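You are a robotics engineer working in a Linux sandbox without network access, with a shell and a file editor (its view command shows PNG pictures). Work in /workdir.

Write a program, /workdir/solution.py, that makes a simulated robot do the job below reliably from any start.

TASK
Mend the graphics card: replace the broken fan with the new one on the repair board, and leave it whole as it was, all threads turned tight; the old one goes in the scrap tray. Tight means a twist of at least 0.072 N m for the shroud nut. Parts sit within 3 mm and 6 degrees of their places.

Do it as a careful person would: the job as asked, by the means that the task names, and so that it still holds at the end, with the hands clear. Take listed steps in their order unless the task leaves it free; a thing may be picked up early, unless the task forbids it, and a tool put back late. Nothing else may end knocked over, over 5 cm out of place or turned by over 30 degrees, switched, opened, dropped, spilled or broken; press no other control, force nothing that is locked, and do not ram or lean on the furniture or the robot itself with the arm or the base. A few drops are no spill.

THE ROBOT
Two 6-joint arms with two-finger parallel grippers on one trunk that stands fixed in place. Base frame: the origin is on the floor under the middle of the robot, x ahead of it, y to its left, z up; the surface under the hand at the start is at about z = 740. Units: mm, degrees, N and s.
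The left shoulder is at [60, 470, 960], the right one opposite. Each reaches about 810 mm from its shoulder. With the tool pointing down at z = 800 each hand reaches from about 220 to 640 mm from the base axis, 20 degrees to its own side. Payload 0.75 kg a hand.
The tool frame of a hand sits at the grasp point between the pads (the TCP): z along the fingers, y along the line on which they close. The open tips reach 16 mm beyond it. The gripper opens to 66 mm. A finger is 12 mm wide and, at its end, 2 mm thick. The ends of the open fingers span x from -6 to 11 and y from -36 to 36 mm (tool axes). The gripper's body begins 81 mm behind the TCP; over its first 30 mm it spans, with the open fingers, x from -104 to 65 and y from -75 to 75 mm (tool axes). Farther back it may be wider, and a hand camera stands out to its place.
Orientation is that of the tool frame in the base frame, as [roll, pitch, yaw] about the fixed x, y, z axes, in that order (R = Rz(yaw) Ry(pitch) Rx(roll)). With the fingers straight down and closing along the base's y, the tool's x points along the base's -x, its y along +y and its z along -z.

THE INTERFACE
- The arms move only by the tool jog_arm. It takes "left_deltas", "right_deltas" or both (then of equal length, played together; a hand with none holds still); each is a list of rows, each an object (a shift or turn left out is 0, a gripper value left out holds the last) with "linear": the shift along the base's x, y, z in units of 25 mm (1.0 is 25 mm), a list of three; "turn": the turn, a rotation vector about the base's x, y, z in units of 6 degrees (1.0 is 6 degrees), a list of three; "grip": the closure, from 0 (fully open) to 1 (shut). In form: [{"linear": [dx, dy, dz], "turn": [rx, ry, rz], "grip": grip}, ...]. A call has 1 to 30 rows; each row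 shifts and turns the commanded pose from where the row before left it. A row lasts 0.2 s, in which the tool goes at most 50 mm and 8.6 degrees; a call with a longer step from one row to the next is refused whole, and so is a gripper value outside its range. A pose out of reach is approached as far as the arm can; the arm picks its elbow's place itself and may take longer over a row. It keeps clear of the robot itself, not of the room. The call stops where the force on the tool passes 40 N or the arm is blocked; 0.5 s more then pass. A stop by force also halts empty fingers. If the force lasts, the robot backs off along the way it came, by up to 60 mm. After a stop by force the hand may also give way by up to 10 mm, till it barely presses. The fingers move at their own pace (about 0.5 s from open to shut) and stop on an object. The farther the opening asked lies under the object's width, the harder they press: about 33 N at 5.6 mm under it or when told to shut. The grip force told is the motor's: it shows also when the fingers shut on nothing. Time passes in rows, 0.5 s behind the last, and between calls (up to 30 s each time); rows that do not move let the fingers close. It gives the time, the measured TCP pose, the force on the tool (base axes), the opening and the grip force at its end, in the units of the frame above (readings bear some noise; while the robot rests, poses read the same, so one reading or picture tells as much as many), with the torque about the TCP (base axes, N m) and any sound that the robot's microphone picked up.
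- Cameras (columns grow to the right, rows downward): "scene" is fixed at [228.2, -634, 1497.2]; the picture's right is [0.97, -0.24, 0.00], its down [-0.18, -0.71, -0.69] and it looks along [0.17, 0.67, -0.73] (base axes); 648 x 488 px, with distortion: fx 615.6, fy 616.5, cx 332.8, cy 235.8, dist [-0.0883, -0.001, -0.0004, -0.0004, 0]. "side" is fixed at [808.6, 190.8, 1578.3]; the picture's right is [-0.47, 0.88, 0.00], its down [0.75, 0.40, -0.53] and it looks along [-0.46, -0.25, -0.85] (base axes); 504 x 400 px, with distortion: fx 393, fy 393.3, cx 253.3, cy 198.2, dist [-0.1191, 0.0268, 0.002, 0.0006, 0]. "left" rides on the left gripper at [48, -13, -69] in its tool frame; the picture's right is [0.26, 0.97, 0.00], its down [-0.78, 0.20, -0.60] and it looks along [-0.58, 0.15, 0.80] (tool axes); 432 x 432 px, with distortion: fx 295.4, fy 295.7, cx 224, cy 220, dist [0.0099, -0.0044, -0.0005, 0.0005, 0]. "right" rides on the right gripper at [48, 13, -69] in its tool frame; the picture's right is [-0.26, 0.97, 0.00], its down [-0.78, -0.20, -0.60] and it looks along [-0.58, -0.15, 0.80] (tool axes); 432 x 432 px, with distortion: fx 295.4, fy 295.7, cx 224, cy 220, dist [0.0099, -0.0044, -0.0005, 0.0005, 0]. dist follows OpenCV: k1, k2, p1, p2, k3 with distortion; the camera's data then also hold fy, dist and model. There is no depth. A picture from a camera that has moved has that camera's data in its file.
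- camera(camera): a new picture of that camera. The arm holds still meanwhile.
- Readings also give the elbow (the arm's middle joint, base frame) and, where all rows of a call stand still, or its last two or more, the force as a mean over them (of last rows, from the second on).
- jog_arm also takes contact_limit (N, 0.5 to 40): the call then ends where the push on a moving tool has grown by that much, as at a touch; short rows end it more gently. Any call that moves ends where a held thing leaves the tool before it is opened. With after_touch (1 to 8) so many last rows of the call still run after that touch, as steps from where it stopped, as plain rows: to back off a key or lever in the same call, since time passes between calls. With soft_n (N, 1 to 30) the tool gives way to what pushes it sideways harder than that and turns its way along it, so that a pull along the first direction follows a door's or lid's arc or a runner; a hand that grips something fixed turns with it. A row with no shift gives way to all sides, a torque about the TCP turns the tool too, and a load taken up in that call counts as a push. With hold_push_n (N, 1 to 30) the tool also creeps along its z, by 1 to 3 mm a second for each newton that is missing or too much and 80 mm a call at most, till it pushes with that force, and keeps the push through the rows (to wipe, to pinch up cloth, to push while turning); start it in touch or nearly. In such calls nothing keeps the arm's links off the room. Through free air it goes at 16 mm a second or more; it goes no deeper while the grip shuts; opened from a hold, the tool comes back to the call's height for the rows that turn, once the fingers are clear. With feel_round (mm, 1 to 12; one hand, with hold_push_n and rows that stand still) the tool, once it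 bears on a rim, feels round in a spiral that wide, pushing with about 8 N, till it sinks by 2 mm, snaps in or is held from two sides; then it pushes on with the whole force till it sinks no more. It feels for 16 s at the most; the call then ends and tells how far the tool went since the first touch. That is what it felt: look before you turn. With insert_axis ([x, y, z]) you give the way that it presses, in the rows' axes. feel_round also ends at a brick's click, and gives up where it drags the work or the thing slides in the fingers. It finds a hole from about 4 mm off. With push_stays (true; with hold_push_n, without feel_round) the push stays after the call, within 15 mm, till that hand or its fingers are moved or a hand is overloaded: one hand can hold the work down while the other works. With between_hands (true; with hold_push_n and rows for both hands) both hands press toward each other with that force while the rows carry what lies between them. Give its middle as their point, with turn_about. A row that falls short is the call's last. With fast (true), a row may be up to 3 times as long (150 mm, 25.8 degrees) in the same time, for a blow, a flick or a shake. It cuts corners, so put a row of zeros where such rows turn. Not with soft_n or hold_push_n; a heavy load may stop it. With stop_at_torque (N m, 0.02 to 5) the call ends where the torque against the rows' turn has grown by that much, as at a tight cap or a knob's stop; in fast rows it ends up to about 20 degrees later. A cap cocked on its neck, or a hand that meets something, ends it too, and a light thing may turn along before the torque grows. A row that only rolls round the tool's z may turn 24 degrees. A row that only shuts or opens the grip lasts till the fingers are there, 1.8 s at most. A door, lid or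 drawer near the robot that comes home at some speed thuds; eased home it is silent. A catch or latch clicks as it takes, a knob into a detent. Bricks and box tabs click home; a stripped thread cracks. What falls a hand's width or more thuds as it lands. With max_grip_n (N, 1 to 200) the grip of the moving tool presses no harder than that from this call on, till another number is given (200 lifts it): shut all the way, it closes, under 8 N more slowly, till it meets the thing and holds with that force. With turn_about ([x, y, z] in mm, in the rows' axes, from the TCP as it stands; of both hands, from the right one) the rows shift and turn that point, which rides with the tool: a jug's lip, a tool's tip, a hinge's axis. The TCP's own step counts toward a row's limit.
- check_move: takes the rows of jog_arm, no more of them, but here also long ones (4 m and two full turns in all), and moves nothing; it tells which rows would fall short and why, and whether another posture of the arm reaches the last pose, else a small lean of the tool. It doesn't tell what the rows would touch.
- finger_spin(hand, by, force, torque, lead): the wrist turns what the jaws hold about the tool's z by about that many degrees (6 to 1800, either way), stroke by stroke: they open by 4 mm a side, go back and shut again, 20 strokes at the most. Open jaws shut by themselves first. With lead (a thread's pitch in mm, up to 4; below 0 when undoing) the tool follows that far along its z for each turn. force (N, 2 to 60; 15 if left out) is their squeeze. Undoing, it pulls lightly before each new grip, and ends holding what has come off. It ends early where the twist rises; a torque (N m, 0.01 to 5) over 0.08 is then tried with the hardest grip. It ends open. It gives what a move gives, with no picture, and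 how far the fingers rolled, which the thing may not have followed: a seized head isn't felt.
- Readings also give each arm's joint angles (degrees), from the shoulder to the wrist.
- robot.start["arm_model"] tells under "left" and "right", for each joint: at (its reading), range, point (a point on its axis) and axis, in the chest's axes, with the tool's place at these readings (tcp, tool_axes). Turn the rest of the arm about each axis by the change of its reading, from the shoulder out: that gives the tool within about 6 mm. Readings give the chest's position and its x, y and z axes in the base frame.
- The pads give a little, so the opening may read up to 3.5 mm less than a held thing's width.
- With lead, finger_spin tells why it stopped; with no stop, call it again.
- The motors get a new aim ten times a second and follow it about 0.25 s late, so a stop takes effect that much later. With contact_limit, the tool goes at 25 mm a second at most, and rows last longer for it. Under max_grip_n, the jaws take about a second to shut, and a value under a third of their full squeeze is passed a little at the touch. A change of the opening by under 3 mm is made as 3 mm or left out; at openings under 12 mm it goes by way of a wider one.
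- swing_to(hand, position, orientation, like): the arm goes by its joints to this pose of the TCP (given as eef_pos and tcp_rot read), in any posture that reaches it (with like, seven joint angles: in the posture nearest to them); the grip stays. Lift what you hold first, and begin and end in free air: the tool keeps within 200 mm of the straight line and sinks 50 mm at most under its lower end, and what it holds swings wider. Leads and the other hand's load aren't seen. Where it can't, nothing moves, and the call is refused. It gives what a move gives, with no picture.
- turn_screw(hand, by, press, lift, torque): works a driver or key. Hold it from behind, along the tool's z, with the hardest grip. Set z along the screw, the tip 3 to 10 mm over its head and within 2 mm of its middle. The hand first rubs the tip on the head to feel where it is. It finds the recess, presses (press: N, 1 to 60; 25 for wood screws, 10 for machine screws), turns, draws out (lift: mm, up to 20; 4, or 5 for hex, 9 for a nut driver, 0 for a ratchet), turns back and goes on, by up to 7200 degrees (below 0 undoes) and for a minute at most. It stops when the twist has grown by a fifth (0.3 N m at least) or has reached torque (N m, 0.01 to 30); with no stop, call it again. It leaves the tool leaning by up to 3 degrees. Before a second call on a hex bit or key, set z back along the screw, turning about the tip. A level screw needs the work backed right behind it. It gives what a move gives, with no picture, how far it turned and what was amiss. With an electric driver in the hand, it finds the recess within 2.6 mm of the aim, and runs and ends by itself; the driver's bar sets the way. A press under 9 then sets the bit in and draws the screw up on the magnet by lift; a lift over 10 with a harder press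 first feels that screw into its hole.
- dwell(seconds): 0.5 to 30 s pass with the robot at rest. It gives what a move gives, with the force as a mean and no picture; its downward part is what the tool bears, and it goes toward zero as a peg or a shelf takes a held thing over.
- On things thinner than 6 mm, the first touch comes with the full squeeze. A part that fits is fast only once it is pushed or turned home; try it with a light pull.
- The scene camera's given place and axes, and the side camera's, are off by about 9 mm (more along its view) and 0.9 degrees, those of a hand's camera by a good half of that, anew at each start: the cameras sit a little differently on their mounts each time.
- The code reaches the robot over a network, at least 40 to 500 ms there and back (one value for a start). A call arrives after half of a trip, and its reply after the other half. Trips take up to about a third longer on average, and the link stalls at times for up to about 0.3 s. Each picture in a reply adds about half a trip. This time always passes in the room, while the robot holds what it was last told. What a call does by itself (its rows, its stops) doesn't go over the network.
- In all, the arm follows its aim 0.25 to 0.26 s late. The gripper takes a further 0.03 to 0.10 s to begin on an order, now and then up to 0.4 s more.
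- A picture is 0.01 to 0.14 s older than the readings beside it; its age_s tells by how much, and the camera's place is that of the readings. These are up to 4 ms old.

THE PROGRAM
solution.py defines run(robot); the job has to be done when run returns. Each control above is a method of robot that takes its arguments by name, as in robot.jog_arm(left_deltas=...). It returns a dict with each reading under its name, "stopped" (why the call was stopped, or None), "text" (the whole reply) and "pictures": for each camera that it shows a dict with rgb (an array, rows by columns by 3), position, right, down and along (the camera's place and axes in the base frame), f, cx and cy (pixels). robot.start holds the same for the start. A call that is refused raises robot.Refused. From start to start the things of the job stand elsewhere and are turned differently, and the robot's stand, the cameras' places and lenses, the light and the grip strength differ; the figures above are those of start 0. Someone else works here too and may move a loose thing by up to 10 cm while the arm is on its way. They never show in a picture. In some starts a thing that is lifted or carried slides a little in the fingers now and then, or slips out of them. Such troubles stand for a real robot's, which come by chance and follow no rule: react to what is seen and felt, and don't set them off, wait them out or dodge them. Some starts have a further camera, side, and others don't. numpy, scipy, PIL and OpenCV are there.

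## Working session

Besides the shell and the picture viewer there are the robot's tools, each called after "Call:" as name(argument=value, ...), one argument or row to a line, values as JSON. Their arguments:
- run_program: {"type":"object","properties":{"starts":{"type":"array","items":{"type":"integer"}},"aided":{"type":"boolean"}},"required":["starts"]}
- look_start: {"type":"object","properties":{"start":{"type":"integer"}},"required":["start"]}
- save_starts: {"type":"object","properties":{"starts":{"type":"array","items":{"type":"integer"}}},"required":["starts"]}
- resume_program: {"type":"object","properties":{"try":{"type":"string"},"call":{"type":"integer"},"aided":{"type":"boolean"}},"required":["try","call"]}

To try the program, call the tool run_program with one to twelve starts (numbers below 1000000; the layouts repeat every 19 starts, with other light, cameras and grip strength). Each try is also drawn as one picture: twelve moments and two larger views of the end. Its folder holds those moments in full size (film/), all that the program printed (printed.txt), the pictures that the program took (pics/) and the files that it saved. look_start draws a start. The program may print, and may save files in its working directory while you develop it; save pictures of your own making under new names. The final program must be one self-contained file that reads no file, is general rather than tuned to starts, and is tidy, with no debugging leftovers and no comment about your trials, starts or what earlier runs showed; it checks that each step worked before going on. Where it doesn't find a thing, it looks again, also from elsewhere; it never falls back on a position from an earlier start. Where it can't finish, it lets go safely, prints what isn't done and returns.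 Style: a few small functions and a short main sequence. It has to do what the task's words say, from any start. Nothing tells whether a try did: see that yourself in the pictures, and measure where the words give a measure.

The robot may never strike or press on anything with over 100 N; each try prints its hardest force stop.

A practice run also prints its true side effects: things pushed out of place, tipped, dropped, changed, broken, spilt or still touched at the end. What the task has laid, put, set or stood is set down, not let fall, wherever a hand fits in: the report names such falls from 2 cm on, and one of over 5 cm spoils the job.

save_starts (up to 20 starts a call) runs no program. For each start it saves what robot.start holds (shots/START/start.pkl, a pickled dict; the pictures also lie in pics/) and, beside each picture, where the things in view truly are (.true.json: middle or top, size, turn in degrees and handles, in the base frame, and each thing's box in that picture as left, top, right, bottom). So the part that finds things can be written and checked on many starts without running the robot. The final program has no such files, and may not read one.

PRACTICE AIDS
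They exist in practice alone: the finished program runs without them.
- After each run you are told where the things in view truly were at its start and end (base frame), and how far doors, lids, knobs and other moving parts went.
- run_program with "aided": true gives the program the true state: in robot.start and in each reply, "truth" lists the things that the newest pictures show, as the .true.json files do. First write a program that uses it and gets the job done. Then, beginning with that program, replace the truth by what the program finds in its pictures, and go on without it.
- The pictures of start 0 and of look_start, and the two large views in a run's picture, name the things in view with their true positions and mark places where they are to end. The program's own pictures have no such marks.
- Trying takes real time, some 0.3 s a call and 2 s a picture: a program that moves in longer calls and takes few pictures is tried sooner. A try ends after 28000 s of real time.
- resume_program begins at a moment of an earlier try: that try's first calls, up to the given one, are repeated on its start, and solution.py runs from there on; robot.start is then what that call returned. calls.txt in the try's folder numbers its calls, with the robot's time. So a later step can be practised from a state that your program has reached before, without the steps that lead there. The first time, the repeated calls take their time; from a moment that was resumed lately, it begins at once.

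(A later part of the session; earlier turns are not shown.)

```bash
cd /workdir; wc -l dev/core.py dev/job.py dev/dbg.py; cat dev/core.py
```

```text
  651 dev/core.py
  434 dev/job.py
  124 dev/dbg.py
 1209 total
from itertools import product

import cv2
import numpy as np
from numpy.linalg import inv, norm
from scipy.ndimage import gaussian_filter1d, map_coordinates, maximum_filter1d
from scipy.spatial.transform import Rotation


class Mishap(Exception):
    """A step did not go as it was meant to."""


# ---------------------------------------------------------------- poses

def pose(place=(0, 0, 0), turn=(0, 0, 0)):
    """A 4 x 4 pose from a place and a rotation vector in degrees."""
    T = np.eye(4)
    T[:3, :3] = cv2.Rodrigues(np.radians(np.array(turn, float)))[0]
    T[:3, 3] = place
    return T


def turn_of(R):
    return Rotation.from_matrix(R[:3, :3]).as_rotvec(degrees=True)


def gap(goal, T):
    """The shift and the turn that take pose T to the goal."""
    return np.r_[goal[:3, 3] - T[:3, 3], turn_of(goal[:3, :3] @ T[:3, :3].T)]


def carry(T, points):
    return np.asarray(points, float) @ T[:3, :3].T + T[:3, 3]


def raised(T, height):
    return pose((0, 0, height)) @ T


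def flat(place=(0, 0, 0), yaw=0):
    return pose(place, (0, 0, yaw))


def downward(place, yaw=0, lean=0):
    """The tool pointing down; a lean takes the wrist to the camera's side."""
    return flat(place, yaw) @ pose(turn=(0, 180 - lean, 0))


def heading(T):
    return np.degrees(np.arctan2(-T[0, 1], T[1, 1]))


def wrapped(angle, period=360):
    return (angle + period / 2) % period - period / 2


def tilt(T):
    return np.degrees(np.arccos(np.clip(T[2, 2], -1, 1)))


def between(A, B, turn, share):
    """The pose part way from A to B, on a way that changes the heading by turn."""
    end = flat(yaw=-turn) @ B
    T = flat(yaw=turn * share) @ pose(turn=gap(end, A)[3:] * share) @ A
    T[:3, 3] = A[:3, 3] + (B[:3, 3] - A[:3, 3]) * share
    return T


# ---------------------------------------------------------------- outlines
# An outline has a row for each sample: point, direction along the edge, direction out of the thing.

def line(a, b, out, step=2.5):
    a, b = np.array(a, float), np.array(b, float)
    count = max(2, int(norm(b - a) / step))
    share = (np.arange(count)[:, None] + 0.5) / count
    return np.c_[a + (b - a) * share, np.tile(np.r_[(b - a) / norm(b - a), out], (count, 1))]


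def ring(middle, radius, sign=1, count=40):
    angle = np.arange(count) * 2 * np.pi / count
    out = np.c_[np.cos(angle), np.sin(angle), 0 * angle]
    return np.c_[np.array(middle) + radius * out, np.cross((0, 0, 1), out), sign * out]


def rectangle(x, y, z, corner):
    return np.vstack([line((s * x, corner - y, z), (s * x, y - corner, z), (s, 0, 0)) for s in (-1, 1)]
                     + [line((corner - x, s * y, z), (x - corner, s * y, z), (0, s, 0)) for s in (-1, 1)])


def hexagon(middle, radius):
    corners = ring(middle, radius, count=6)[:, :3]
    return np.vstack([line(0.85 * a + 0.15 * b, 0.15 * a + 0.85 * b, (a + b) / 2 - middle, 0.8)
                      for a, b in zip(corners, np.roll(corners, 1, 0))])


def facing(outline, eye):
    """Which samples have their wall turned to the eye."""
    sight = eye - outline[:, :3]
    return (sight * outline[:, 6:]).sum(1) > 0.03 * norm(sight, axis=1)


def silhouette(outline, eye, depth):
    """The outline of an upright prism: walls that face the eye end at their foot."""
    seen = outline.copy()
    seen[facing(outline, eye), 2] -= depth
    return seen


def barrel(radius, end, angles):
    """The sides and the far end of a strip on a cylinder, which runs along y from the origin."""
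    arc = radius * np.c_[np.sin(np.radians(angles)), 0 * angles, np.cos(np.radians(angles))]
    rim = arc + (0, end, 0)
    return np.vstack([line(arc[i], rim[i], (s, 0, 0), 1) for i, s in ((0, -1), (-1, 1))]
                     + [line(a, b, (0, np.sign(end), 0), 1) for a, b in zip(rim, rim[1:])])


def moved(outline, shift):
    return outline + np.r_[shift, np.zeros(6)]


def finger_outline(width):
    edges = []
    for s in (-1, 1):
        y = s * width / 2
        edges += [line((8.7, y + s * 3.1, 14.2), (15.9, y + s * 17.5, -20), (1, s, 1), 1.5),
                  line((-1.9, y + s * 0.15, 13.4), (-21.2, y + s * 5.5, -40), (-1, -s, 0), 2),
                  line((7, y, 16.1), (0.4, y - s * 0.1, 15.9), (0, 0, 1), 0.8)]
    return [("dark", np.vstack(edges))]


def finger_bodies(width):
    corners = np.array([(8.3, 0, 16), (8.3, 2.4, 16), (-1, 0, 16), (-1, 2.4, 16), (20, 5.5, -40),
                        (20, 26, -40), (-21, 5.5, -40), (-27, 7, -56), (-27, 30, -56), (16, 7, -56)])
    return [(corners + (0, width / 2, 0)) * (1, s, 1) for s in (-1, 1)]


def hand_points(width):
    """Points on the hand's underside: along the fingers, and under the body and the camera."""
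    fingers = [np.linspace(body[:4], body[[4, 5, 7, 8]], 14).reshape(-1, 3) for body in finger_bodies(width)]
    x, y = np.mgrid[-112:69:10, -30:31:10].reshape(2, -1)
    return np.vstack(fingers + [np.c_[x, y, np.interp(x, (-112, 68), (-73, -56))]])


# ---------------------------------------------------------------- pictures

class Picture:
    """A camera's picture, with the means to fit outlines to its edges."""

    def __init__(self, data):
        self.rgb = data["rgb"]
        self.focal = np.array([data["f"], data.get("fy", data["f"])])
        self.centre = np.array([data["cx"], data["cy"]])
        self.dist = np.array(data.get("dist", np.zeros(5)), float)
        self.given = pose(data["position"], turn_of(np.c_[data["right"], data["down"], data["along"]]))
        self.hidden = np.zeros(self.rgb.shape[:2], np.uint8)
        r, g, b = np.moveaxis(self.rgb.astype(np.float32), 2, 0)
        self.layers = {"red": r - g, "cool": g - r, "warm": r - b, "pale": r, "steel": np.minimum(r - b, g - r + 30),
                       "drab": -np.abs(r - b - 25), "dark": -12 * np.sqrt(np.maximum(np.maximum(r, g), b))}

    def project(self, points):
        """Pixels of points that are given in the camera's frame."""
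        k1, k2, p1, p2, k3 = self.dist
        x, y = (points[:, :2] / np.maximum(points[:, 2:], 1)).T
        rr = np.minimum(x * x + y * y, 2)
        radial = 1 + rr * (k1 + rr * (k2 + rr * k3))
        return np.c_[x * radial + 2 * p1 * x * y + p2 * (rr + 2 * x * x),
                     y * radial + 2 * p2 * x * y + p1 * (rr + 2 * y * y)] * self.focal + self.centre

    def hide(self, view, body, windows=()):
        """Leaves out what lies behind a convex body, but for the windows in it."""
        cover = np.zeros_like(self.hidden)
        for points, value in [(body, 1)] + [(window, 0) for window in windows]:
            hull = cv2.convexHull(self.project(carry(view, points)).clip(-3000, 3000).astype(np.int32))
            cv2.fillConvexPoly(cover, hull, value)
            cv2.polylines(cover, [hull], True, 1, 6)
        self.hidden |= cover

    def shows(self, pixels):
        cell = np.round(pixels).astype(int)
        within = cell.clip(4, np.array(self.hidden.shape[::-1]) - 5)
        return (cell == within).all(1) & (self.hidden[within[:, 1], within[:, 0]] == 0)

    def sample(self, layer, view, points):
        """A layer's values at those of the points that show."""
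        pixels = self.project(carry(view, points))
        return map_coordinates(self.layers[layer], pixels[self.shows(pixels)].T[::-1], order=1)

    def trace(self, view, outline):
        """Pixels and outward normals of an outline."""
        pixels, along, out = (self.project(carry(view, outline[:, :3] + 0.2 * step))
                              for step in (0, outline[:, 3:6], outline[:, 6:]))
        normals = (along - pixels)[:, ::-1] * (1, -1)
        normals *= np.sign((normals * (out - pixels)).sum(1, keepdims=True))
        return pixels, normals / (norm(normals, axis=1, keepdims=True) + 1e-9)

    def edges(self, layer, pixels, normals, reach):
        """How far along each normal the layer falls off; NaN where it doesn't."""
        steps = np.arange(-reach - 2, reach + 2.1, 0.5)
        probes = pixels[:, None] + steps[:, None] * normals[:, None]
        aside = normals[:, None, ::-1] * (1, -1)
        profile = sum(map_coordinates(self.layers[layer], (probes + k * aside).T[::-1], order=1, mode="nearest")
                      for k in (-1, 0, 1)).T / 3
        fall = -2 * gaussian_filter1d(profile, 1.4, axis=1, order=1)
        before, here, after = fall[:, 3:-5], fall[:, 4:-4], fall[:, 5:-3]
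        peaks = here * ((here >= before) & (here >= after) & (here > 4)) * np.exp(-0.5 * (steps[4:-4] / reach) ** 2)
        best = np.arange(len(pixels)), peaks.argmax(1)
        bend = np.minimum(before[best] - 2 * here[best] + after[best], -1e-6)
        offset = steps[4:-4][best[1]] + 0.25 * (before[best] - after[best]) / bend
        return np.where(peaks[best] > 0, offset, np.nan)

    def match(self, view, shape, reach):
        """The visible samples of a shape, with the edge pixels found for them and their normals."""
        found = [np.zeros((0, 7))]
        for layer, outline in shape(inv(view)[:3, 3]):
            pixels, normals = self.trace(view, outline)
            seen = self.shows(pixels)
            if seen.any():
                offset = self.edges(layer, pixels[seen], normals[seen], reach)
                found.append(np.c_[outline[seen, :3], pixels[seen] + offset[:, None] * normals[seen], normals[seen]])
        return np.vstack(found)

    def miss(self, view, found):
        return ((found[:, 3:5] - self.project(carry(view, found[:, :3]))) * found[:, 5:]).sum(1)


def fit(sights, guess, spread, reach, start=None):
    """Refines parameters, known as guess with covariance spread, until shapes lie on their edges.

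    A sight is (picture, view, shape): view(x) is the shape's pose in the camera's frame, and
    shape(eye) gives its outlines. Returns the parameters, their covariance, and for how many
    samples, and what share of those in view, an edge lies within a pixel.
    """
    x, prior = np.array(guess if start is None else start, float), inv(spread)
    for reach in [r for r in (20, 14, 10, 7, 5, 3.5, 2.5, 2) if r <= reach]:
        found = [picture.match(view(x), shape, reach) for picture, view, shape in sights]

        def misses(values):
            return np.concatenate([picture.miss(view(values), f) for (picture, view, _), f in zip(sights, found)])

        miss = misses(x)
        known = np.isfinite(miss)
        slope = np.stack([(miss - misses(x + step))[known] / 0.01 for step in np.eye(len(x)) * 0.01], 1)
        change = np.zeros(len(x))
        for scale in reach / np.array([1, 2, 3, 3.5, 3.5]):
            weight = (1 + ((miss[known] - slope @ change) / scale) ** 2) ** -2 / (reach / 2) ** 2
            information = slope.T @ (slope * weight[:, None]) + prior
            change = np.linalg.solve(information, slope.T @ (weight * miss[known]) - prior @ (x - guess))
        x = x + change
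    hits = int((np.abs(misses(x)) < 1).sum())
    return x, inv(information), hits, hits / max(len(miss), 1)


def best_start(sight, guess, spread, count=600):
    """Of many parameters drawn around the guess, those that put the shape most nearly on edges."""
    picture, view, shape = sight
    draws = np.random.default_rng(0).multivariate_normal(guess, spread, count)
    scores = np.zeros(count)
    for layer, outline in shape(inv(view(guess))[:3, 3]):
        smooth = cv2.GaussianBlur(picture.layers[layer], (0, 0), 3)
        slope = np.dstack(np.gradient(smooth)[::-1])
        for i, x in enumerate(draws):
            pixels, normals = picture.trace(view(x), outline)
            seen = picture.shows(pixels)
            columns, rows = np.round(pixels[seen]).astype(int).T
            scores[i] += (-(slope[rows, columns] * normals[seen]).sum(1)).clip(0, 8).sum()
    return draws[np.argsort(-scores)[:6]]


def search(sights, guess, spread):
    """A fit from the best of several starts, for a guess that is only rough."""
    fits = [fit(sights, guess, spread, 14, start) for start in best_start(sights[0], guess, spread)]
    return max(fits, key=lambda result: result[2])


# ---------------------------------------------------------------- things

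STUDS = np.array([(0, 69, 0), (0, -69, 0)])


class Thing:
    """A part or the tray. Its frame lies under its middle; its pose is given in the card's frame.

    Each kind has a size, and a shape: for an eye's place, its outlines, each with the picture
    layer in which it stands out.
    """

    symmetry = 180     # the least turn after which it is the same again
    grips = [(0, 0)]   # the turns and shifts of the hand with which it can be taken
    depth = 3          # how far above its foot the fingertips take it
    sure = 0.8         # the share of its outline that has to show where it lies free
    windows = ()       # openings through which the camera sees

    def __init__(self, name, seat=None):
        self.name, self.seat, self.pose, self.lost = name, seat, None, False

    @property
    def blocks(self):
        """The room that it takes up, as boxes: the middle's x and y, then the size."""
        return [(0, 0, *self.size)]

    @property
    def opening(self):
        return min(self.size[0] + 12, 66)

    @property
    def corners(self):
        return np.array([(x, y, z) for x in (-0.5, 0.5) for y in (-0.5, 0.5) for z in (0, 1)]) * self.size

    @property
    def seated(self):
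        return self.pose is not None and self.seat is not None and not self.lost and self.sits(self.pose)

    def sits(self, T):
        """Whether a pose is that of its seat."""
        off = gap(T, self.seat)
        return norm(off[:2]) < 3 and off[2] < 1.5 and tilt(T) < 4

    def refit(self, picture, view, start, spread):
        """Its pose near start, and the share of its outline that the picture shows there."""
        sights = [(picture, lambda x: view @ start @ pose(x[:3], x[3:]), self.shape)]
        guess, spread = np.zeros(6), np.diag(spread) ** 2
        x, _, hits, share = fit(sights, guess, spread, 5)
        if share < self.sure:
            farther = search(sights, guess, spread)
            if farther[2] > 1.15 * hits:
                x, _, hits, share = farther
        samples = sum(len(outline) for _, outline in self.shape(inv(view @ start)[:3, 3]))
        return start @ pose(x[:3], x[3:]), min(share, 2 * hits / samples)

    def spot(self, picture, view, level=0):
        """Poses at a level, likeliest first, at which its outline follows the picture's edges."""
        ys, xs = np.mgrid[-420:420, -240:280]
        pixels = picture.project(carry(view, np.c_[xs.ravel(), ys.ravel(), np.full(xs.size, level + self.size[2])]))
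        yaws = np.arange(0, self.symmetry, 250 / self.size.max())
        scores = np.zeros((len(yaws),) + xs.shape, np.float32)
        for layer, outline in self.shape(np.array([0, 0, 1e4])):
            plan = cv2.remap(picture.layers[layer], pixels.astype(np.float32).reshape(*xs.shape, 2), None, 1)
            slope = np.array(np.gradient(cv2.GaussianBlur(plan, (0, 0), 1.3))[::-1])
< truncated lines 345-348 >
...rry(turned, outline[:, :3]) + 85).astype(int).T
                for part, out in zip(slope, carry(turned, outline[:, 6:]).T):
                    kernel = np.zeros((171, 171), np.float32)
                    np.add.at(kernel, (rows, columns), -out)
                    score += cv2.filter2D(part, -1, kernel, borderType=cv2.BORDER_CONSTANT)
        best = scores.max(0)
        for _ in range(4):
            cell = np.unravel_index(best.argmax(), best.shape)
            yield flat((xs[cell], ys[cell], level), wrapped(yaws[scores[:, cell[0], cell[1]].argmax()], self.symmetry))
            best[np.hypot(xs - xs[cell], ys - ys[cell]) < self.size[0] / 2] = 0


class Card(Thing):
    """The card in its brackets, known by its contacts and by the posts under its studs."""

    size = np.array([82, 190, 49])
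    blocks = [(-4, 0, 72, 170, 12), (0, 0, 54, 172, 26)] + [(x, y, 10, 10, 49) for x, y, _ in STUDS] \
        + [(0, y, 82, 25, 16) for y in (-82.5, 82.5)]

    def shape(self, eye):
        contacts = moved(rectangle(2.9, 43.9, 0, 0.5), (-37.2, -2.5, 11.7))
        return [("warm", np.vstack([contacts] + [hexagon(stud + (0, 0, 38.5), 4.68) for stud in STUDS]))]


class Tray(Thing):
    size = np.array([110, 130, 25])

    def shape(self, eye):
        return [("warm", silhouette(rectangle(55, 65, 25, 8), eye, 25))]


class Shroud(Thing):
    size, sure = np.array([58, 156, 13]), 0.9
    rise = 10.5   # how far above its seat it meets its studs
    grips = [(0, shift) for shift in range(-30, 31, 10)]
    windows = [ring((0, y, 12), 22)[:, :3] for y in (-31, 31)]

    def shape(self, eye):
        outline = np.vstack([rectangle(29.05, 78.1, 13, 4)] + [ring((0, y, 13), 22.85, -1) for y in (-31, 31)])
        return [("red", outline[~facing(outline, eye)])]


class Fan(Thing):
    size, symmetry, sure, rise = np.array([50, 50, 12]), 90, 0.72, 5.5
    grips = [(turn, 0) for turn in range(0, 360, 90)]
    frame, hub = "dark", "pale"

    def shape(self, eye):
        return [(self.frame, silhouette(rectangle(25, 25, 12, 4), eye, 12)),
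                ("dark", np.vstack([ring((x, y, 12), 2.15, count=12) for x in (-20, 20) for y in (-20, 20)])),
                (self.hub, ring((0, 0, 11.65), 7.6, count=32))]


class BrokenFan(Fan):
    frame, hub = "drab", "warm"


class Nut(Thing):
    size, symmetry, sure, rise, depth = np.array([16, 16, 20]), 1, 0.58, 3.5, 6
    grips = [(turn, 0) for turn in range(0, 360, 30)]

    def shape(self, eye):
        foot = ring((0, 0, 0), 6.05)
        return [("steel", ring((0, 0, 19.4), 8.16)), ("cool", foot[facing(foot, eye)])]


class ToppledNut(Thing):
    """A nut on its side, with its head towards -y."""

    size, symmetry, sure, depth = np.array([16, 20, 16]), 360, 0.77, 2.5
    grips = [(0, -5), (180, 5), (90, 0), (-90, 0)]
    upright = pose((0, 10, 8), (90, 0, 0))   # the nut's own frame

    def shape(self, eye):
        middle, half = np.degrees(np.arctan2(eye[0], eye[2])) / 2, np.linspace(-1, 1, 5)
        bright = np.vstack([barrel(8.1, -9.85, middle + 80 * half), barrel(6.05, 9.85, middle + 65 * half)])
        return [("steel", moved(bright, (0, 0, 8)))]


# ---------------------------------------------------------------- arms

JOINTS = [0, 1, 3, 4, 5, 6]
FRICTION = np.array([0.13, 0.8, 0.37, 0.14, 0.16, 0.1])   # degrees by which each joint trails its command
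SMALLEST = np.array([0.04, 0.08, 0.07, 0.1, 0.1, 0.15])   # degrees below which a joint is left alone
STIFFNESS = np.array([1.0, 2.3, 2.7, 0.6, 1.3, 0.2])      # N m per degree
ROLL = 165                                                # degrees that the wrist rolls either way
WORK_AREA = np.array([360, 0, 748])                       # the middle of what lies before the robot, base frame
OFFSETS = np.array([1.2, 0.8, 0.8, 2.5, 2.5, 5.0])        # degrees by which each joint's reading may be off
TRUNK = (186, 838)                                        # x and z of the corner of the trunk's foot, with a margin
BODY = np.array([(-104, 25, -140), (-104, 25, -81), (-45, 75, -81), (45, 75, -81), (65, 25, -81)])
HAND = np.vstack(finger_bodies(66) + [BODY, BODY * (1, -1, 1)])   # the corners of the open hand


class Arm:
    """One arm and its camera. Poses are true poses in the card's frame."""

    def __init__(self, robot, side):
        self.robot, self.side, self.sign = robot, side, 1 if side == "left" else -1
        self.yaw = -90 * self.sign
        self.rest = downward((20, 350 * self.sign, 200), self.yaw)
        model, chest = robot.start["arm_model"][side], np.array(robot.start["chest position"])
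        self.at = np.array(model["at"])[JOINTS]
        self.range = np.array(model["range"])[JOINTS]
        self.points = np.array(model["point"])[JOINTS] + chest
        self.axes = np.array(model["axis"])[JOINTS]
        self.axes /= norm(self.axes, axis=1, keepdims=True)
        self.tcp = pose(model["tcp"] + chest, turn_of(np.array(model["tool_axes"]).T))
        self.errors = np.r_[np.zeros(6), -WORK_AREA, 0]   # joint offsets, then the base's place and yaw
        self.spread = np.diag(np.r_[OFFSETS, 12, 12, 5, 5] ** 2)
        self.friction, self.sag = FRICTION, np.array([0, -1.1, -0.4, 0, 0, 0])
        self.q = self.at
        self.read(robot.start)
        self.command, self.halted = self.reading.copy(), False   # after a halt the command is only roughly known
        self.mount = inv(self.reading) @ Picture(robot.start["pictures"][side]).given
        self.load = self.grasp = None

    def chain(self, q):
        """The tool's pose in the base frame at these joint angles, and its change per degree."""
        T, axes, points = np.eye(4), [], []
        for axis, point, angle in zip(self.axes, self.points, q - self.at):
            axes.append(T[:3, :3] @ axis)
            points.append(carry(T, point))
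            joint = pose(point, axis * angle)
            joint[:3, 3] -= joint[:3, :3] @ point
            T = T @ joint
        T = T @ self.tcp
        return T, np.r_[np.radians(np.cross(axes, T[:3, 3] - points)).T, np.transpose(axes)]

    def solve(self, goal, q):
        """The joint angles, near q, for a pose in the base frame."""
        for _ in range(40):
            T, slope = self.chain(q)
            step = np.linalg.solve(slope.T @ slope + 1e-3 * np.eye(6), slope.T @ gap(goal, T))
            q = (q + step / max(1, np.abs(step).max() / 12)).clip(*self.range.T)
            if np.abs(step).max() < 0.003:
                break
        return q

    def placed(self, errors):
        return flat(errors[6:9], errors[9]) @ self.chain(self.q + errors[:6])[0]

    @property
    def tool(self):
        return self.placed(self.errors)

    @property
    def held(self):
        return self.tool @ self.grasp

    @property
    def view(self):
        return inv(self.tool @ self.mount)

    @property
    def rolled(self):
        """The wrist's roll, clockwise as seen from above."""
        return -self.sign * self.q[5]

    def in_base(self, T):
        return inv(flat(self.errors[6:9], self.errors[9])) @ T

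    def anchor(self, T):
        """Makes a flat pose the origin of the arm's frame."""
        base = inv(T) @ flat(self.errors[6:9], self.errors[9])
        self.errors[6:] = *base[:3, 3], heading(base)

    def angles_for(self, goal, near):
        return self.solve(self.in_base(goal), near + self.errors[:6]) - self.errors[:6]

    def stretch(self, goal):
        """The share of its easy reach that a pose takes; one at the trunk or past the wrist's roll is beyond it."""
        T = self.in_base(goal)
        x, y, z = carry(T, (0, 0, -200)) - self.points[1]
        at_trunk = (carry(T, HAND)[:, ::2] < TRUNK).all(1).any()
        return norm((x, y, z)) / 584 + at_trunk + (abs(wrapped(np.degrees(np.arctan2(y, x)) - heading(T))) > ROLL)

    def read(self, reply):
        self.reply, before = reply, self.q
        turn = Rotation.from_euler("xyz", reply[self.side + "_tcp_rot"], degrees=True)
        self.reading = pose(reply[self.side + "_eef_pos"], turn.as_rotvec(degrees=True))
        self.q = self.solve(self.reading, np.array(reply[self.side + "_joint angles"])[JOINTS])
        self.width, self.twist = reply[self.side + "_width"], reply[self.side + "_wrist_torque"][2]
        self.spread[:6, :6] += np.diag(np.minimum(0.03 + 0.01 * np.abs(self.q - before), 0.15) ** 2)

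    def jog(self, rows, **options):
        for first in range(0, len(rows), 30):
            self.read(self.robot.jog_arm(**{self.side + "_deltas": rows[first:first + 30]}, **options))
            if self.reply["stopped"] or "out of reach" in self.reply["text"]:
                self.command, self.halted = self.chain(self.q + self.sag)[0], True
                break

    def swing(self, goal):
        """A move by the joints, after which the commanded pose is known exactly."""
        q = self.angles_for(goal, self.at * (1, 1, 1, 1, 1, 0)) + self.sag
        self.command, self.halted = self.chain(q)[0], False
        turn = Rotation.from_matrix(self.command[:3, :3]).as_euler("xyz", degrees=True)
        self.read(self.robot.swing_to(hand=self.side, position=list(self.command[:3, 3]), orientation=list(turn),
                                      like=list(np.insert(q, 2, 0))))

    def rows_to(self, q, longest=48):
        """The rows that take the command to these joint angles."""
        goal = self.chain(q)[0]
        step, self.command = gap(goal, self.command), goal
        count = int(max(norm(step[:3]) / longest, norm(step[3:]) / 8.4)) + 1
        return [{"linear": list(step[:3] / 25 / count), "turn": list(step[3:] / 6 / count)} for _ in range(count)]

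    def steer(self, goal, step=30, free=True):
        """One straight move, with each joint's command leading it by what its friction takes."""
        start, q, rows = self.tool, self.q, []
        turn = self.rolled - wrapped(self.rolled - heading(goal) + heading(start))
        count = int(max(norm(gap(goal, start)[:3]) / step, abs(turn) / 7.5, norm(goal[:3, 2] - start[:3, 2]) * 10)) + 1
        for i in range(1, count + 1):
            onward = self.angles_for(between(start, goal, turn, i / count), q)
            way = np.clip((onward - q) * count / SMALLEST, -1, 1)
            if i == 1:
                rows += self.rows_to(q + self.sag + 0.7 * way * self.friction)
            q = onward
            rows += self.rows_to(q + self.sag + way * self.friction)
        self.jog(rows)
        if free and not self.reply["stopped"]:
            short = (q - self.q).clip(-1, 1) * (np.abs(way) == 1)
            self.sag += short * (0.7 if count > 3 else 0.35)
            self.friction = (self.friction + 0.12 * short * way).clip(0.6 * FRICTION, 1.6 * FRICTION)

    def go(self, goal, within, step=30):
        """Steers through free air until the tool is that near its goal."""
        sag = self.sag.copy()
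        for attempt in range(14):
            self.steer(goal, step)
            miss = gap(goal, self.tool)
            if self.reply["stopped"] or attempt > 2 and norm(miss[:3]) > within + 3:
                self.sag = sag
                raise Mishap(f"the {self.side} arm was held up")
            if max(norm(miss[:2]), abs(miss[2]) / 2, norm(miss[3:])) < within * (1 + attempt / 8):
                return
        self.sag = sag

    def lean_on(self, force):
        """Leaves the joints where they are, pressing down with this force (pulling, below 0)."""
        torque = np.degrees(self.chain(self.q)[1][2]) / 1000 * -force
        self.jog(self.rows_to(self.q + self.sag + torque / STIFFNESS, 3))

    def roll_to(self, angle, step=23.5, **options):
        """Rolls the wrist, and tells whether a rising twist ended that."""
        turn = angle - self.rolled
        count = int(abs(turn) / step) + 1
        rows = [{"turn": list(self.command[:3, 2] * turn / 6 / count)}] * count
        self.command = self.command @ pose(turn=(0, 0, turn))
        self.jog(rows, **options)
        if self.reply["stopped"] and "torque" not in self.reply["stopped"]:
            raise Mishap(f"the {self.side} wrist was stopped: {self.reply['stopped']}")
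        return bool(self.reply["stopped"])

    def open(self, width, **options):
        self.jog([{"grip": float(np.clip(1 - width / 66, 0, 1))}], **options)

    def unroll(self):
        self.roll_to(wrapped(self.rolled + heading(self.tool) - self.yaw))

    def picture(self):
        """A new picture, from which the load's pose in the hand is corrected; fingers and load are left out of it."""
        picture = Picture(self.robot.camera(camera=self.side)["pictures"][self.side])
        for body in finger_bodies(self.width):
            picture.hide(inv(self.mount), body)
        if self.load:
            slide = self.load.size[0] / 11
            grasp, share = self.load.refit(picture, inv(self.mount), self.grasp, (0.7, slide, slide, 2 * slide, 1, 1.5))
            if share > 0.6 * self.load.sure:
                self.grasp = grasp
            picture.hide(inv(self.mount) @ self.grasp, self.load.corners, self.load.windows)
        return picture

    def calibrate(self):
        """Finds how the camera sits on its mount, from the fingers at two openings."""
        sights, given = [], self.mount
        for width in (38, 66):
            self.open(width)
            outline = finger_outline(self.width)
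            picture = Picture(self.robot.camera(camera=self.side)["pictures"][self.side])
            sights.insert(0, (picture, lambda x: inv(given @ pose(x[:3], x[3:])), lambda eye, o=outline: o))
        x, _, _, share = search(sights, np.zeros(6), np.diag([4, 4, 8, 0.5, 0.5, 0.5]) ** 2)
        self.mount = given @ pose(x[:3], x[3:])
        return share

    def locate(self, picture, marks):
        """Corrects the arm's errors from a picture of things that are fixed in the card's frame."""
        sights = [(picture, lambda x, T=mark.pose: inv(self.placed(x) @ self.mount) @ T, mark.shape) for mark in marks]
        self.spread[6:, 6:] += np.diag([0.3, 0.3, 0.1, 0.15]) ** 2
        result = fit(sights, self.errors, self.spread, 7)
        if result[3] < 0.6:
            result = max(result, search(sights, self.errors, self.spread), key=lambda r: r[2])
        if result[2] > 30 and result[3] > 0.5:
            self.errors, self.spread = result[:2]
            return True
        return False

    def bring(self, goal, within, step=30):
        """Takes the load to a pose."""
        self.go(goal @ inv(self.grasp), within, step)
        if not self.holds(self.load):
            raise Mishap(f"the {self.load.name} left the fingers")

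    def holds(self, thing):
        return abs(self.width - thing.size[0]) < 4.5

    def grip(self, thing, turn=0, shift=0, lean=0):
        """The tool's pose in the frame of a thing that it holds."""
        tips = (0, shift, thing.depth + 8.3 * max(np.sin(np.radians(lean)), 0))
        return flat(yaw=turn) @ downward(tips, self.yaw, lean) @ pose((0, 0, -16))
```

```bash
cd /workdir; cat dev/job.py
```

```text
# ---------------------------------------------------------------- the job

BOARD = np.array([(-130, -320), (170, 320)])   # the repair board's corners, about the card in its brackets
GENTLE, HARDEST = 20, 200                      # limits of the squeeze, N
TWIST = 0.1                                    # N m to which a nut is tightened


class Job:
    """The things on the repair board, and what the two arms do with them, one arm at a time."""

    def __init__(self, robot):
        self.robot = robot
        self.arms = [Arm(robot, "left"), Arm(robot, "right")]
        self.card, self.tray, self.shroud = Card("card"), Tray("scrap tray"), Shroud("shroud", flat((0, 0, 28)))
        self.good, self.old, self.new = self.fans = [Fan("good fan"), BrokenFan("broken fan"), Fan("new fan")]
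        self.nuts = [Nut(side + " nut", raised(flat(stud), 46)) for side, stud in zip(("left", "right"), STUDS)]
        self.toppled = ToppledNut("toppled nut")
        self.card.pose = np.eye(4)

    def others(self, thing):
        things = [self.card, self.tray, self.shroud] + self.fans + self.nuts
        return [other for other in things if other is not thing and other.pose is not None and not other.lost]

    @property
    def marks(self):
        """The things that show where the card is."""
        seated = [thing for thing in [self.shroud] + self.fans if thing.seated and thing is not self.arm.load]
        return [self.shroud] if self.shroud in seated else [self.card] + seated

    # -------- finding room

    def headroom(self, points, margin, thing):
        """How far points are above whatever else than the thing stands under them, or within a margin."""
        least = np.inf
        for other in self.others(thing):
            local = carry(inv(other.pose), points)
            for x, y, *size in other.blocks:
                near = (np.abs(local[:, :2] - (x, y)) < np.array(size[:2]) / 2 + margin).all(1)
                least = min(least, local[near, 2].min(initial=np.inf) - size[2])
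        return least

    def cramped(self, tool, thing):
        """0 where the hand, opened for the thing, has plenty of room, up to 3 where it has none."""
        return sum(self.headroom(carry(tool, hand_points(thing.opening)), margin, thing) < 0 for margin in (0, 2, 4))

    def choose(self, thing, goals, most):
        """The arm, turn, shift and lean that best take a thing and bring it to the goals, if any do."""
        best, least = None, np.inf
        for arm, (turn, shift), lean in product(self.arms, thing.grips, range(0, most + 1, 4)):
            tool = thing.pose @ arm.grip(thing, turn, shift, lean)
            later = arm.grip(thing, wrapped(turn, thing.symmetry), shift, lean)
            stretch = max(arm.stretch(T) for T in [tool] + [goal @ later for goal in goals])
            if stretch <= 1:
                askew = lean + abs(shift) / 2 + abs(wrapped(heading(tool) - arm.yaw)) / 3
                cost = 100 * self.cramped(tool, thing) + askew + stretch
                if cost < least:
                    best, least = (arm, turn, shift, lean), cost
        return best

    def free_spot(self, thing, holds):
        """A near place for a thing, not close to the trunk, where each arm can hold it with its grip."""
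        places = np.mgrid[BOARD[0, 0]:BOARD[1, 0]:5, BOARD[0, 1]:BOARD[1, 1]:5].reshape(2, -1).T
        half = (thing.corners @ thing.pose[:3, :3].T)[:, :2].max(0)
        free = ((places - half > BOARD[0] + 5) & (places + half < BOARD[1] - 5)).all(1)
        for other in self.others(thing):
            corners = carry(other.pose, other.corners)[:, :2]
            free &= ((places + half + 22 < corners.min(0)) | (places - half - 22 > corners.max(0))).any(1)
        ahead = places[free, 0] + self.arm.in_base(self.card.pose)[0, 3]
        cost = norm(places[free] - thing.pose[:2, 3], axis=1) + (340 - ahead).clip(0)
        for place in places[free][np.argsort(cost)]:
            spot = flat((*place, 0))
            if all(arm.stretch(spot @ grip) < 0.99 and not self.cramped(spot @ grip, thing) for arm, grip in holds):
                return spot
        raise Mishap(f"no room for the {thing.name}")

    # -------- getting about and looking

    def use(self, arm):
        if arm is not self.arm:
            self.withdraw()
            self.arm = arm

    def rise(self):
        arm = self.arm
        arm.go(raised(arm.tool, max(95 - arm.tool[2, 3], 0)), 5, 10)
        if arm.halted:
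            arm.swing(raised(arm.tool, 10))
        arm.unroll()

    def look(self):
        return self.arm.locate(self.arm.picture(), self.marks)

    def look_at(self, place, height):
        """A picture of a place from above, or from as near to there as the arm gets."""
        arm = self.arm
        above = downward((place[0], place[1] + arm.sign * (0.3 * height - 25), height), arm.yaw)
        above[0, 3] += max(255 - arm.in_base(above)[0, 3], 0)
        way = [between(above, arm.rest, 0, share) for share in np.linspace(0, 1, 40)]
        arm.go(next((T for T in way if arm.stretch(T) <= 1), arm.rest), 5, 40)
        return arm.picture()

    def sightings(self, things, picture, levels):
        """The poses at which the picture shows something with the outline of one of these things."""
        view, seen = self.arm.view, []
        for other in self.others(things[0]):
            if other in self.fans + self.nuts:
                picture.hide(view @ other.pose, other.corners)
        for thing, level in product(things, levels):
            for guess in thing.spot(picture, view, level):
                T, share = thing.refit(picture, view, guess, (3, 3, 3, 2, 2, 3))
                seen.append((share / thing.sure, thing, T))
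        return [(thing, T) for clarity, thing, T in sorted(seen, key=lambda s: -s[0]) if clarity > 0.8]

    def find(self, things, near, levels=(0,), only=None):
        """Looks for one of these things around a place and then all over the board, and makes sure from close by."""
        places = [(near[0], near[1] + y) for y in (0, 90, -90)]
        places += sorted([(20, y) for y in range(-260, 261, 130)], key=lambda place: abs(place[1] - near[1]))
        for place in places:
            aside = self.arm.in_base(flat((*place, 0)))[1, 3] + 50 * self.arm.sign
            self.use(only or self.arms[int(aside < 0)])
            self.arm.open(66)
            for thing, guess in self.sightings(things, self.look_at(place, 200), levels):
                picture = self.look_at(guess[:2, 3], guess[2, 3] + 100 + thing.size.max() / 3)
                T, share = thing.refit(picture, self.arm.view, guess, (4, 4, 3, 2, 2, 3))
                if share > 0.9 * thing.sure:
                    thing.pose, thing.lost = T, False
                    return thing
        raise Mishap(f"the {things[0].name} is nowhere to be seen")

    def sees(self, thing, spread):
        """Whether a new picture shows the thing near its pose, which is then corrected."""
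        picture = self.arm.picture()
        self.arm.locate(picture, self.marks)
        T, share = thing.refit(picture, self.arm.view, thing.pose, spread)
        if share > 0.65 * thing.sure:
            thing.pose = T
        return thing.pose is T

    def confirm(self, thing, spread):
        thing.lost = not self.sees(thing, spread)
        if thing.lost:
            raise Mishap(f"the {thing.name} is not where it was")

    def regain(self, thing):
        """Finds a lost thing, on the board or on the card; a nut that has toppled is stood up."""
        forms = [thing, self.toppled] if thing in self.nuts else [thing]
        levels = [0] if thing.seat is None else [0, thing.seat[2, 3]]
        for _ in range(3):
            if thing.lost and self.find(forms, thing.pose[:2, 3], levels) is self.toppled:
                thing.pose = self.stand_up(self.toppled)
        if thing.lost:
            raise Mishap(f"the {thing.name} has toppled")

    def find_card(self, arm):
        """Ties an arm's frame to the card, by the shroud."""
        self.find([self.shroud], (0, 0), [28], arm)
        arm.anchor(flat((*self.shroud.pose[:2, 3], 0), heading(self.shroud.pose)))
        self.shroud.pose = self.shroud.seat
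        if not (self.look() and arm.locate(self.look_at((0, arm.sign * 30), 110), self.marks)):
            raise Mishap("the card does not show clearly")

    def find_broken_fan(self):
        """The broken fan is the one whose hub bears the yellow label."""
        picture = self.look_at((0, self.arm.sign * 30), 110)
        seats = [flat((0, y, 26)) for y in (-31, 31)]
        hubs = [picture.sample("warm", self.arm.view @ seat, ring((0, 0, 11.65), 4.5)[:, :3]).mean() for seat in seats]
        if not abs(hubs[0] - hubs[1]) > 25:
            raise Mishap("neither fan shows as the broken one")
        self.good.seat = self.good.pose = seats[int(np.argmin(hubs))]
        self.new.seat = self.old.seat = self.old.pose = seats[int(np.argmax(hubs))]

    # -------- handling

    def pick(self, thing, goals=()):
        """Takes a thing up, with an arm that can also bring it to the goals."""
        choice = self.choose(thing, goals, 32)
        if not choice:
            raise Mishap(f"the {thing.name} is out of reach")
        arm, turn, shift, lean = choice
        own = wrapped(turn, thing.symmetry)
        thing.pose = thing.pose @ flat(yaw=turn - own)
        self.take(arm, thing, arm.grip(thing, own, shift, lean))

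    def take(self, arm, thing, grip):
        self.use(arm)
        arm.open(thing.opening)
        for height, within, step, doubt in ((80, 3, 40, 7), (25, 1.5, 10, 3), (0, 1, 5, 3)):
            arm.go(raised(thing.pose @ grip, height), within, step)
            self.confirm(thing, (doubt, doubt, 1.5, 0.7, 0.7, 3))
        arm.open(0, max_grip_n=GENTLE)
        if not arm.holds(thing):
            raise Mishap(f"the fingers missed the {thing.name}")
        arm.load, arm.grasp = thing, inv(arm.tool) @ thing.pose
        arm.picture()
        arm.bring(raised(arm.held, 8), 3, 3)

    def ferry(self, goal):
        """Carries the load to above its goal, clear of all on the way even if it slides, and no higher."""
        arm, thing, start = self.arm, self.arm.load, self.arm.held
        start = flat(start[:3, 3] * (1, 1, 0), heading(start))
        way = [between(start, goal, wrapped(heading(goal) - heading(start)), share) for share in np.linspace(0, 1, 30)]
        foot = np.mgrid[-0.5:0.5:9j, -0.5:0.5:9j, 0:1].reshape(3, -1).T * thing.size
        points = np.vstack([foot, carry(inv(arm.grasp), hand_points(arm.width))])
        tops = [max(T[2, 3] - self.headroom(carry(T, points), 12, thing), 20) for T in way]
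        heights = maximum_filter1d(np.round(tops), 3) + 12 + thing.size.max() / 20
        for i, T in enumerate(way):
            T[2, 3] = heights[i]
            if i in (0, len(way) - 1):
                arm.bring(T, 3, 25 if i else 6)
                self.look()
            elif heights[i] > min(heights[i - 1], heights[i + 1]) + 2:
                arm.bring(T, 4, 25)

    def set_down(self, goal):
        arm = self.arm
        arm.bring(raised(goal, 9), 2, 8)
        self.look()
        arm.steer(raised(goal, -3) @ inv(arm.grasp), 2, free=False)
        self.release()

    def press(self, goal):
        """Lowers the load with care until it bears on something, and tells the hand's height."""
        arm, thing = self.arm, self.arm.load
        arm.bring(raised(goal, thing.rise + 4), 1.2, 5)
        self.look()
        arm.bring(raised(goal, thing.rise + 2), 0.5, 2)
        arm.steer(raised(goal, -5) @ inv(arm.grasp), 1.5, free=False)
        self.look()
        return arm.reading[2, 3]

    def seat(self):
        """Puts the load on its pins or studs; a nut has to sink below where it stands on top of its stud."""
        thing = self.arm.load
        for _ in range(4):
            top = self.press(flat((4, 0, 0)) @ thing.seat) if thing in self.nuts else np.inf
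            if self.press(thing.seat) < top - 2.2 and thing.sits(self.arm.held):
                return self.release()
        raise Mishap(f"the {thing.name} does not go home")

    def let_go(self):
        arm, thing = self.arm, self.arm.load
        thing.pose, arm.load = arm.held, None
        arm.lean_on(0)
        arm.open(thing.opening)
        arm.go(raised(arm.tool, 30), 3, 6)
        return thing

    def release(self):
        """Lets the load go, sees where it lies, and rises."""
        self.confirm(self.let_go(), (0.5, 0.5, 1.5, 2, 2, 2))
        self.rise()

    def park(self, arms=()):
        """Puts the load on the board, turned as it is, where these arms can take it too."""
        thing = self.arm.load
        thing.pose, turn = self.arm.held, flat(yaw=heading(self.arm.held))
        holds = [(self.arm, turn @ inv(self.arm.grasp))] + [(arm, arm.grip(thing)) for arm in arms]
        spot = self.free_spot(thing, holds) @ turn
        self.ferry(spot)
        self.set_down(spot)

    def fetch(self, thing, goal):
        """Takes a thing to above its goal; where no arm reaches both, one lays it out for the other."""
        if not self.choose(thing, [goal], 16):
            self.pick(thing)
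            self.park(self.arms)
        self.pick(thing, [goal])
        self.ferry(goal)

    def stand_up(self, nut):
        """Lays a toppled nut out, takes it with the hand leaning one way and sets it down leaning the other way."""
        arm = self.arms[int(self.tray.pose[1, 3] > 0)]
        grip, across = arm.grip(nut, -90 - arm.yaw, -5 * arm.sign, -34), flat(yaw=90 - 145 * arm.sign)
        standing = pose((0, 0, 1), (10, 0, 0)) @ inv(nut.upright)
        spot = self.free_spot(nut, [(arm, across @ grip), (arm, across @ standing @ grip)]) @ across
        self.fetch(nut, spot)
        self.set_down(spot)
        self.take(arm, nut, grip)
        for height in (40, 7):
            arm.bring(raised(spot @ standing, height), 2, 8)
        arm.steer(raised(spot @ standing, -4) @ inv(arm.grasp), 1.5, free=False)
        self.let_go()
        self.rise()
        return spot

    def recover(self):
        """Ends with an empty hand, clear of the work; what it held has to be found anew."""
        arm, thing = self.arm, self.arm.load
        if thing:
            if arm.holds(thing):
                self.park()
            thing.pose, thing.lost, arm.load = arm.held, True, None
        arm.open(arm.width + 14)
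        self.rise()

    # -------- turning nuts

    def reach_nut(self, nut):
        self.use(min(self.arms, key=lambda arm: arm.stretch(nut.seat @ arm.grip(nut))))
        self.arm.open(nut.opening)
        for height, within, step in ((110, 2, 40), (85, 1, 10)):
            self.arm.go(downward((*nut.seat[:2, 3], height), self.arm.yaw), within, step)
            if not self.look():
                raise Mishap("the card is not where it was")

    def take_nut(self, nut, roll, height, press):
        """A new grip on a nut on its stud, with the wrist rolled to an angle."""
        arm = self.arm
        arm.open(nut.opening)
        arm.lean_on(0)
        arm.roll_to(roll)
        arm.go(downward((*nut.seat[:2, 3], np.clip(height, 63, 67)), heading(arm.tool)), 0.9, 4)
        arm.open(0, max_grip_n=HARDEST)
        nut.lost = not arm.holds(nut)
        if nut.lost:
            raise Mishap(f"the fingers missed the {nut.name}")
        arm.lean_on(press)

    def unscrew(self, nut):
        """Turns a nut off its thread and lifts it, without letting go after the last stroke."""
        self.reach_nut(nut)
        arm, home = self.arm, self.arm.rolled
        for stroke in range(8):
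            self.take_nut(nut, ROLL, 63 + 0.65 * stroke, 2)
            arm.roll_to(-ROLL if stroke < 7 else home)
            if stroke > 4 and arm.tool[2, 3] > 69.5:
                break
        arm.roll_to(home)
        arm.load, arm.grasp = nut, inv(arm.grip(nut))
        arm.bring(raised(nut.seat, 8), 2, 3)
        T, _ = self.shroud.refit(arm.picture(), arm.view, self.shroud.pose, (1, 1, 3, 2, 2, 1))
        if (T - self.shroud.pose)[2] @ (*nut.seat[:2, 3], 0, 1) > 4:
            self.set_down(raised(nut.seat, 1))
            raise Mishap(f"the {nut.name} is still on its thread")

    def tighten(self, nut):
        """Runs a nut down until the twist rises; then a slow turn with a new grip has to meet the full twist."""
        self.reach_nut(nut)
        arm = self.arm
        for stroke in range(12):
            self.take_nut(nut, -ROLL, 67 - 0.55 * stroke, 3)
            if arm.roll_to(ROLL - 32, 10, stop_at_torque=0.8 * TWIST):
                break
        arm.open(22)
        arm.open(0)
        tight = arm.holds(nut) and (arm.roll_to(arm.rolled + 30, 2, stop_at_torque=TWIST) or arm.twist > 1.5 * TWIST)
        arm.open(nut.opening)
        self.rise()
        if not (tight and self.sees(nut, (0.3, 0.3, 4, 0.5, 0.5, 1)) and nut.pose[2, 3] < 43.3):
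            raise Mishap(f"the {nut.name} is not tight")

    # -------- steps

    def prepare(self):
        for arm in self.arms[::-1]:
            arm.swing(arm.rest)
            if arm.calibrate() < 0.6:
                raise Mishap(f"the {arm.side} camera does not show its fingers")

    def survey(self):
        for arm in self.arms:
            self.find_card(arm)
        self.find_broken_fan()
        self.find([self.tray], (20, -230))
        self.find([self.new], (20, 230))
        for nut in self.nuts:
            nut.pose = nut.seat

    def take_off(self, thing):
        self.regain(thing)
        if thing in self.nuts and thing.seated:
            self.unscrew(thing)
        elif (np.abs(thing.pose[:2, 3]) < (self.card.size + thing.size)[:2] / 2).all():
            self.pick(thing)
        if self.arm.load:
            self.park()

    def in_tray(self, fan):
        return (np.abs((inv(self.tray.pose) @ fan.pose)[:3, 3]) < (30, 40, 9)).all()

    def scrap(self, fan):
        self.regain(self.tray)
        self.regain(fan)
        if not self.in_tray(fan):
            self.fetch(fan, flat((*self.tray.pose[:2, 3], 4)))
            self.confirm(self.tray, (7, 7, 1.5, 0.5, 0.5, 4))
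            self.set_down(flat((*self.tray.pose[:2, 3], 4)))
            self.confirm(self.tray, (7, 7, 1.5, 0.5, 0.5, 4))
        if not self.in_tray(fan):
            raise Mishap(f"the {fan.name} is not in the tray")

    def install(self, thing):
        self.regain(thing)
        if not thing.seated:
            self.fetch(thing, thing.seat)
            self.seat()
        if not thing.seated:
            raise Mishap(f"the {thing.name} is not seated")

    def fasten(self, nut):
        self.install(nut)
        self.tighten(nut)

    def withdraw(self):
        self.arm.go(self.arm.rest, 10, 40)

    def persist(self, step, *things):
        """Does a step, anew after each mishap."""
        for attempt in range(6):
            try:
                if attempt:
                    self.recover()
                step(*things)
                return True
            except (Mishap, self.robot.Refused) as mishap:
                print(mishap)
        return False


def run(robot):
    job = Job(robot)
    left, right = job.nuts
    steps = [(job.prepare,), (job.survey,), (job.take_off, left), (job.take_off, right), (job.take_off, job.shroud),
             (job.scrap, job.old), (job.install, job.new), (job.install, job.shroud),
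             (job.fasten, left), (job.fasten, right)]
    stuck = False
    for step, *things in steps:
        if stuck or not job.persist(step, *things):
            print("not done:", step.__name__.replace("_", " "), *(thing.name for thing in things))
            stuck = stuck or not job.persist(job.recover) or step != job.fasten
    job.persist(job.withdraw)
```

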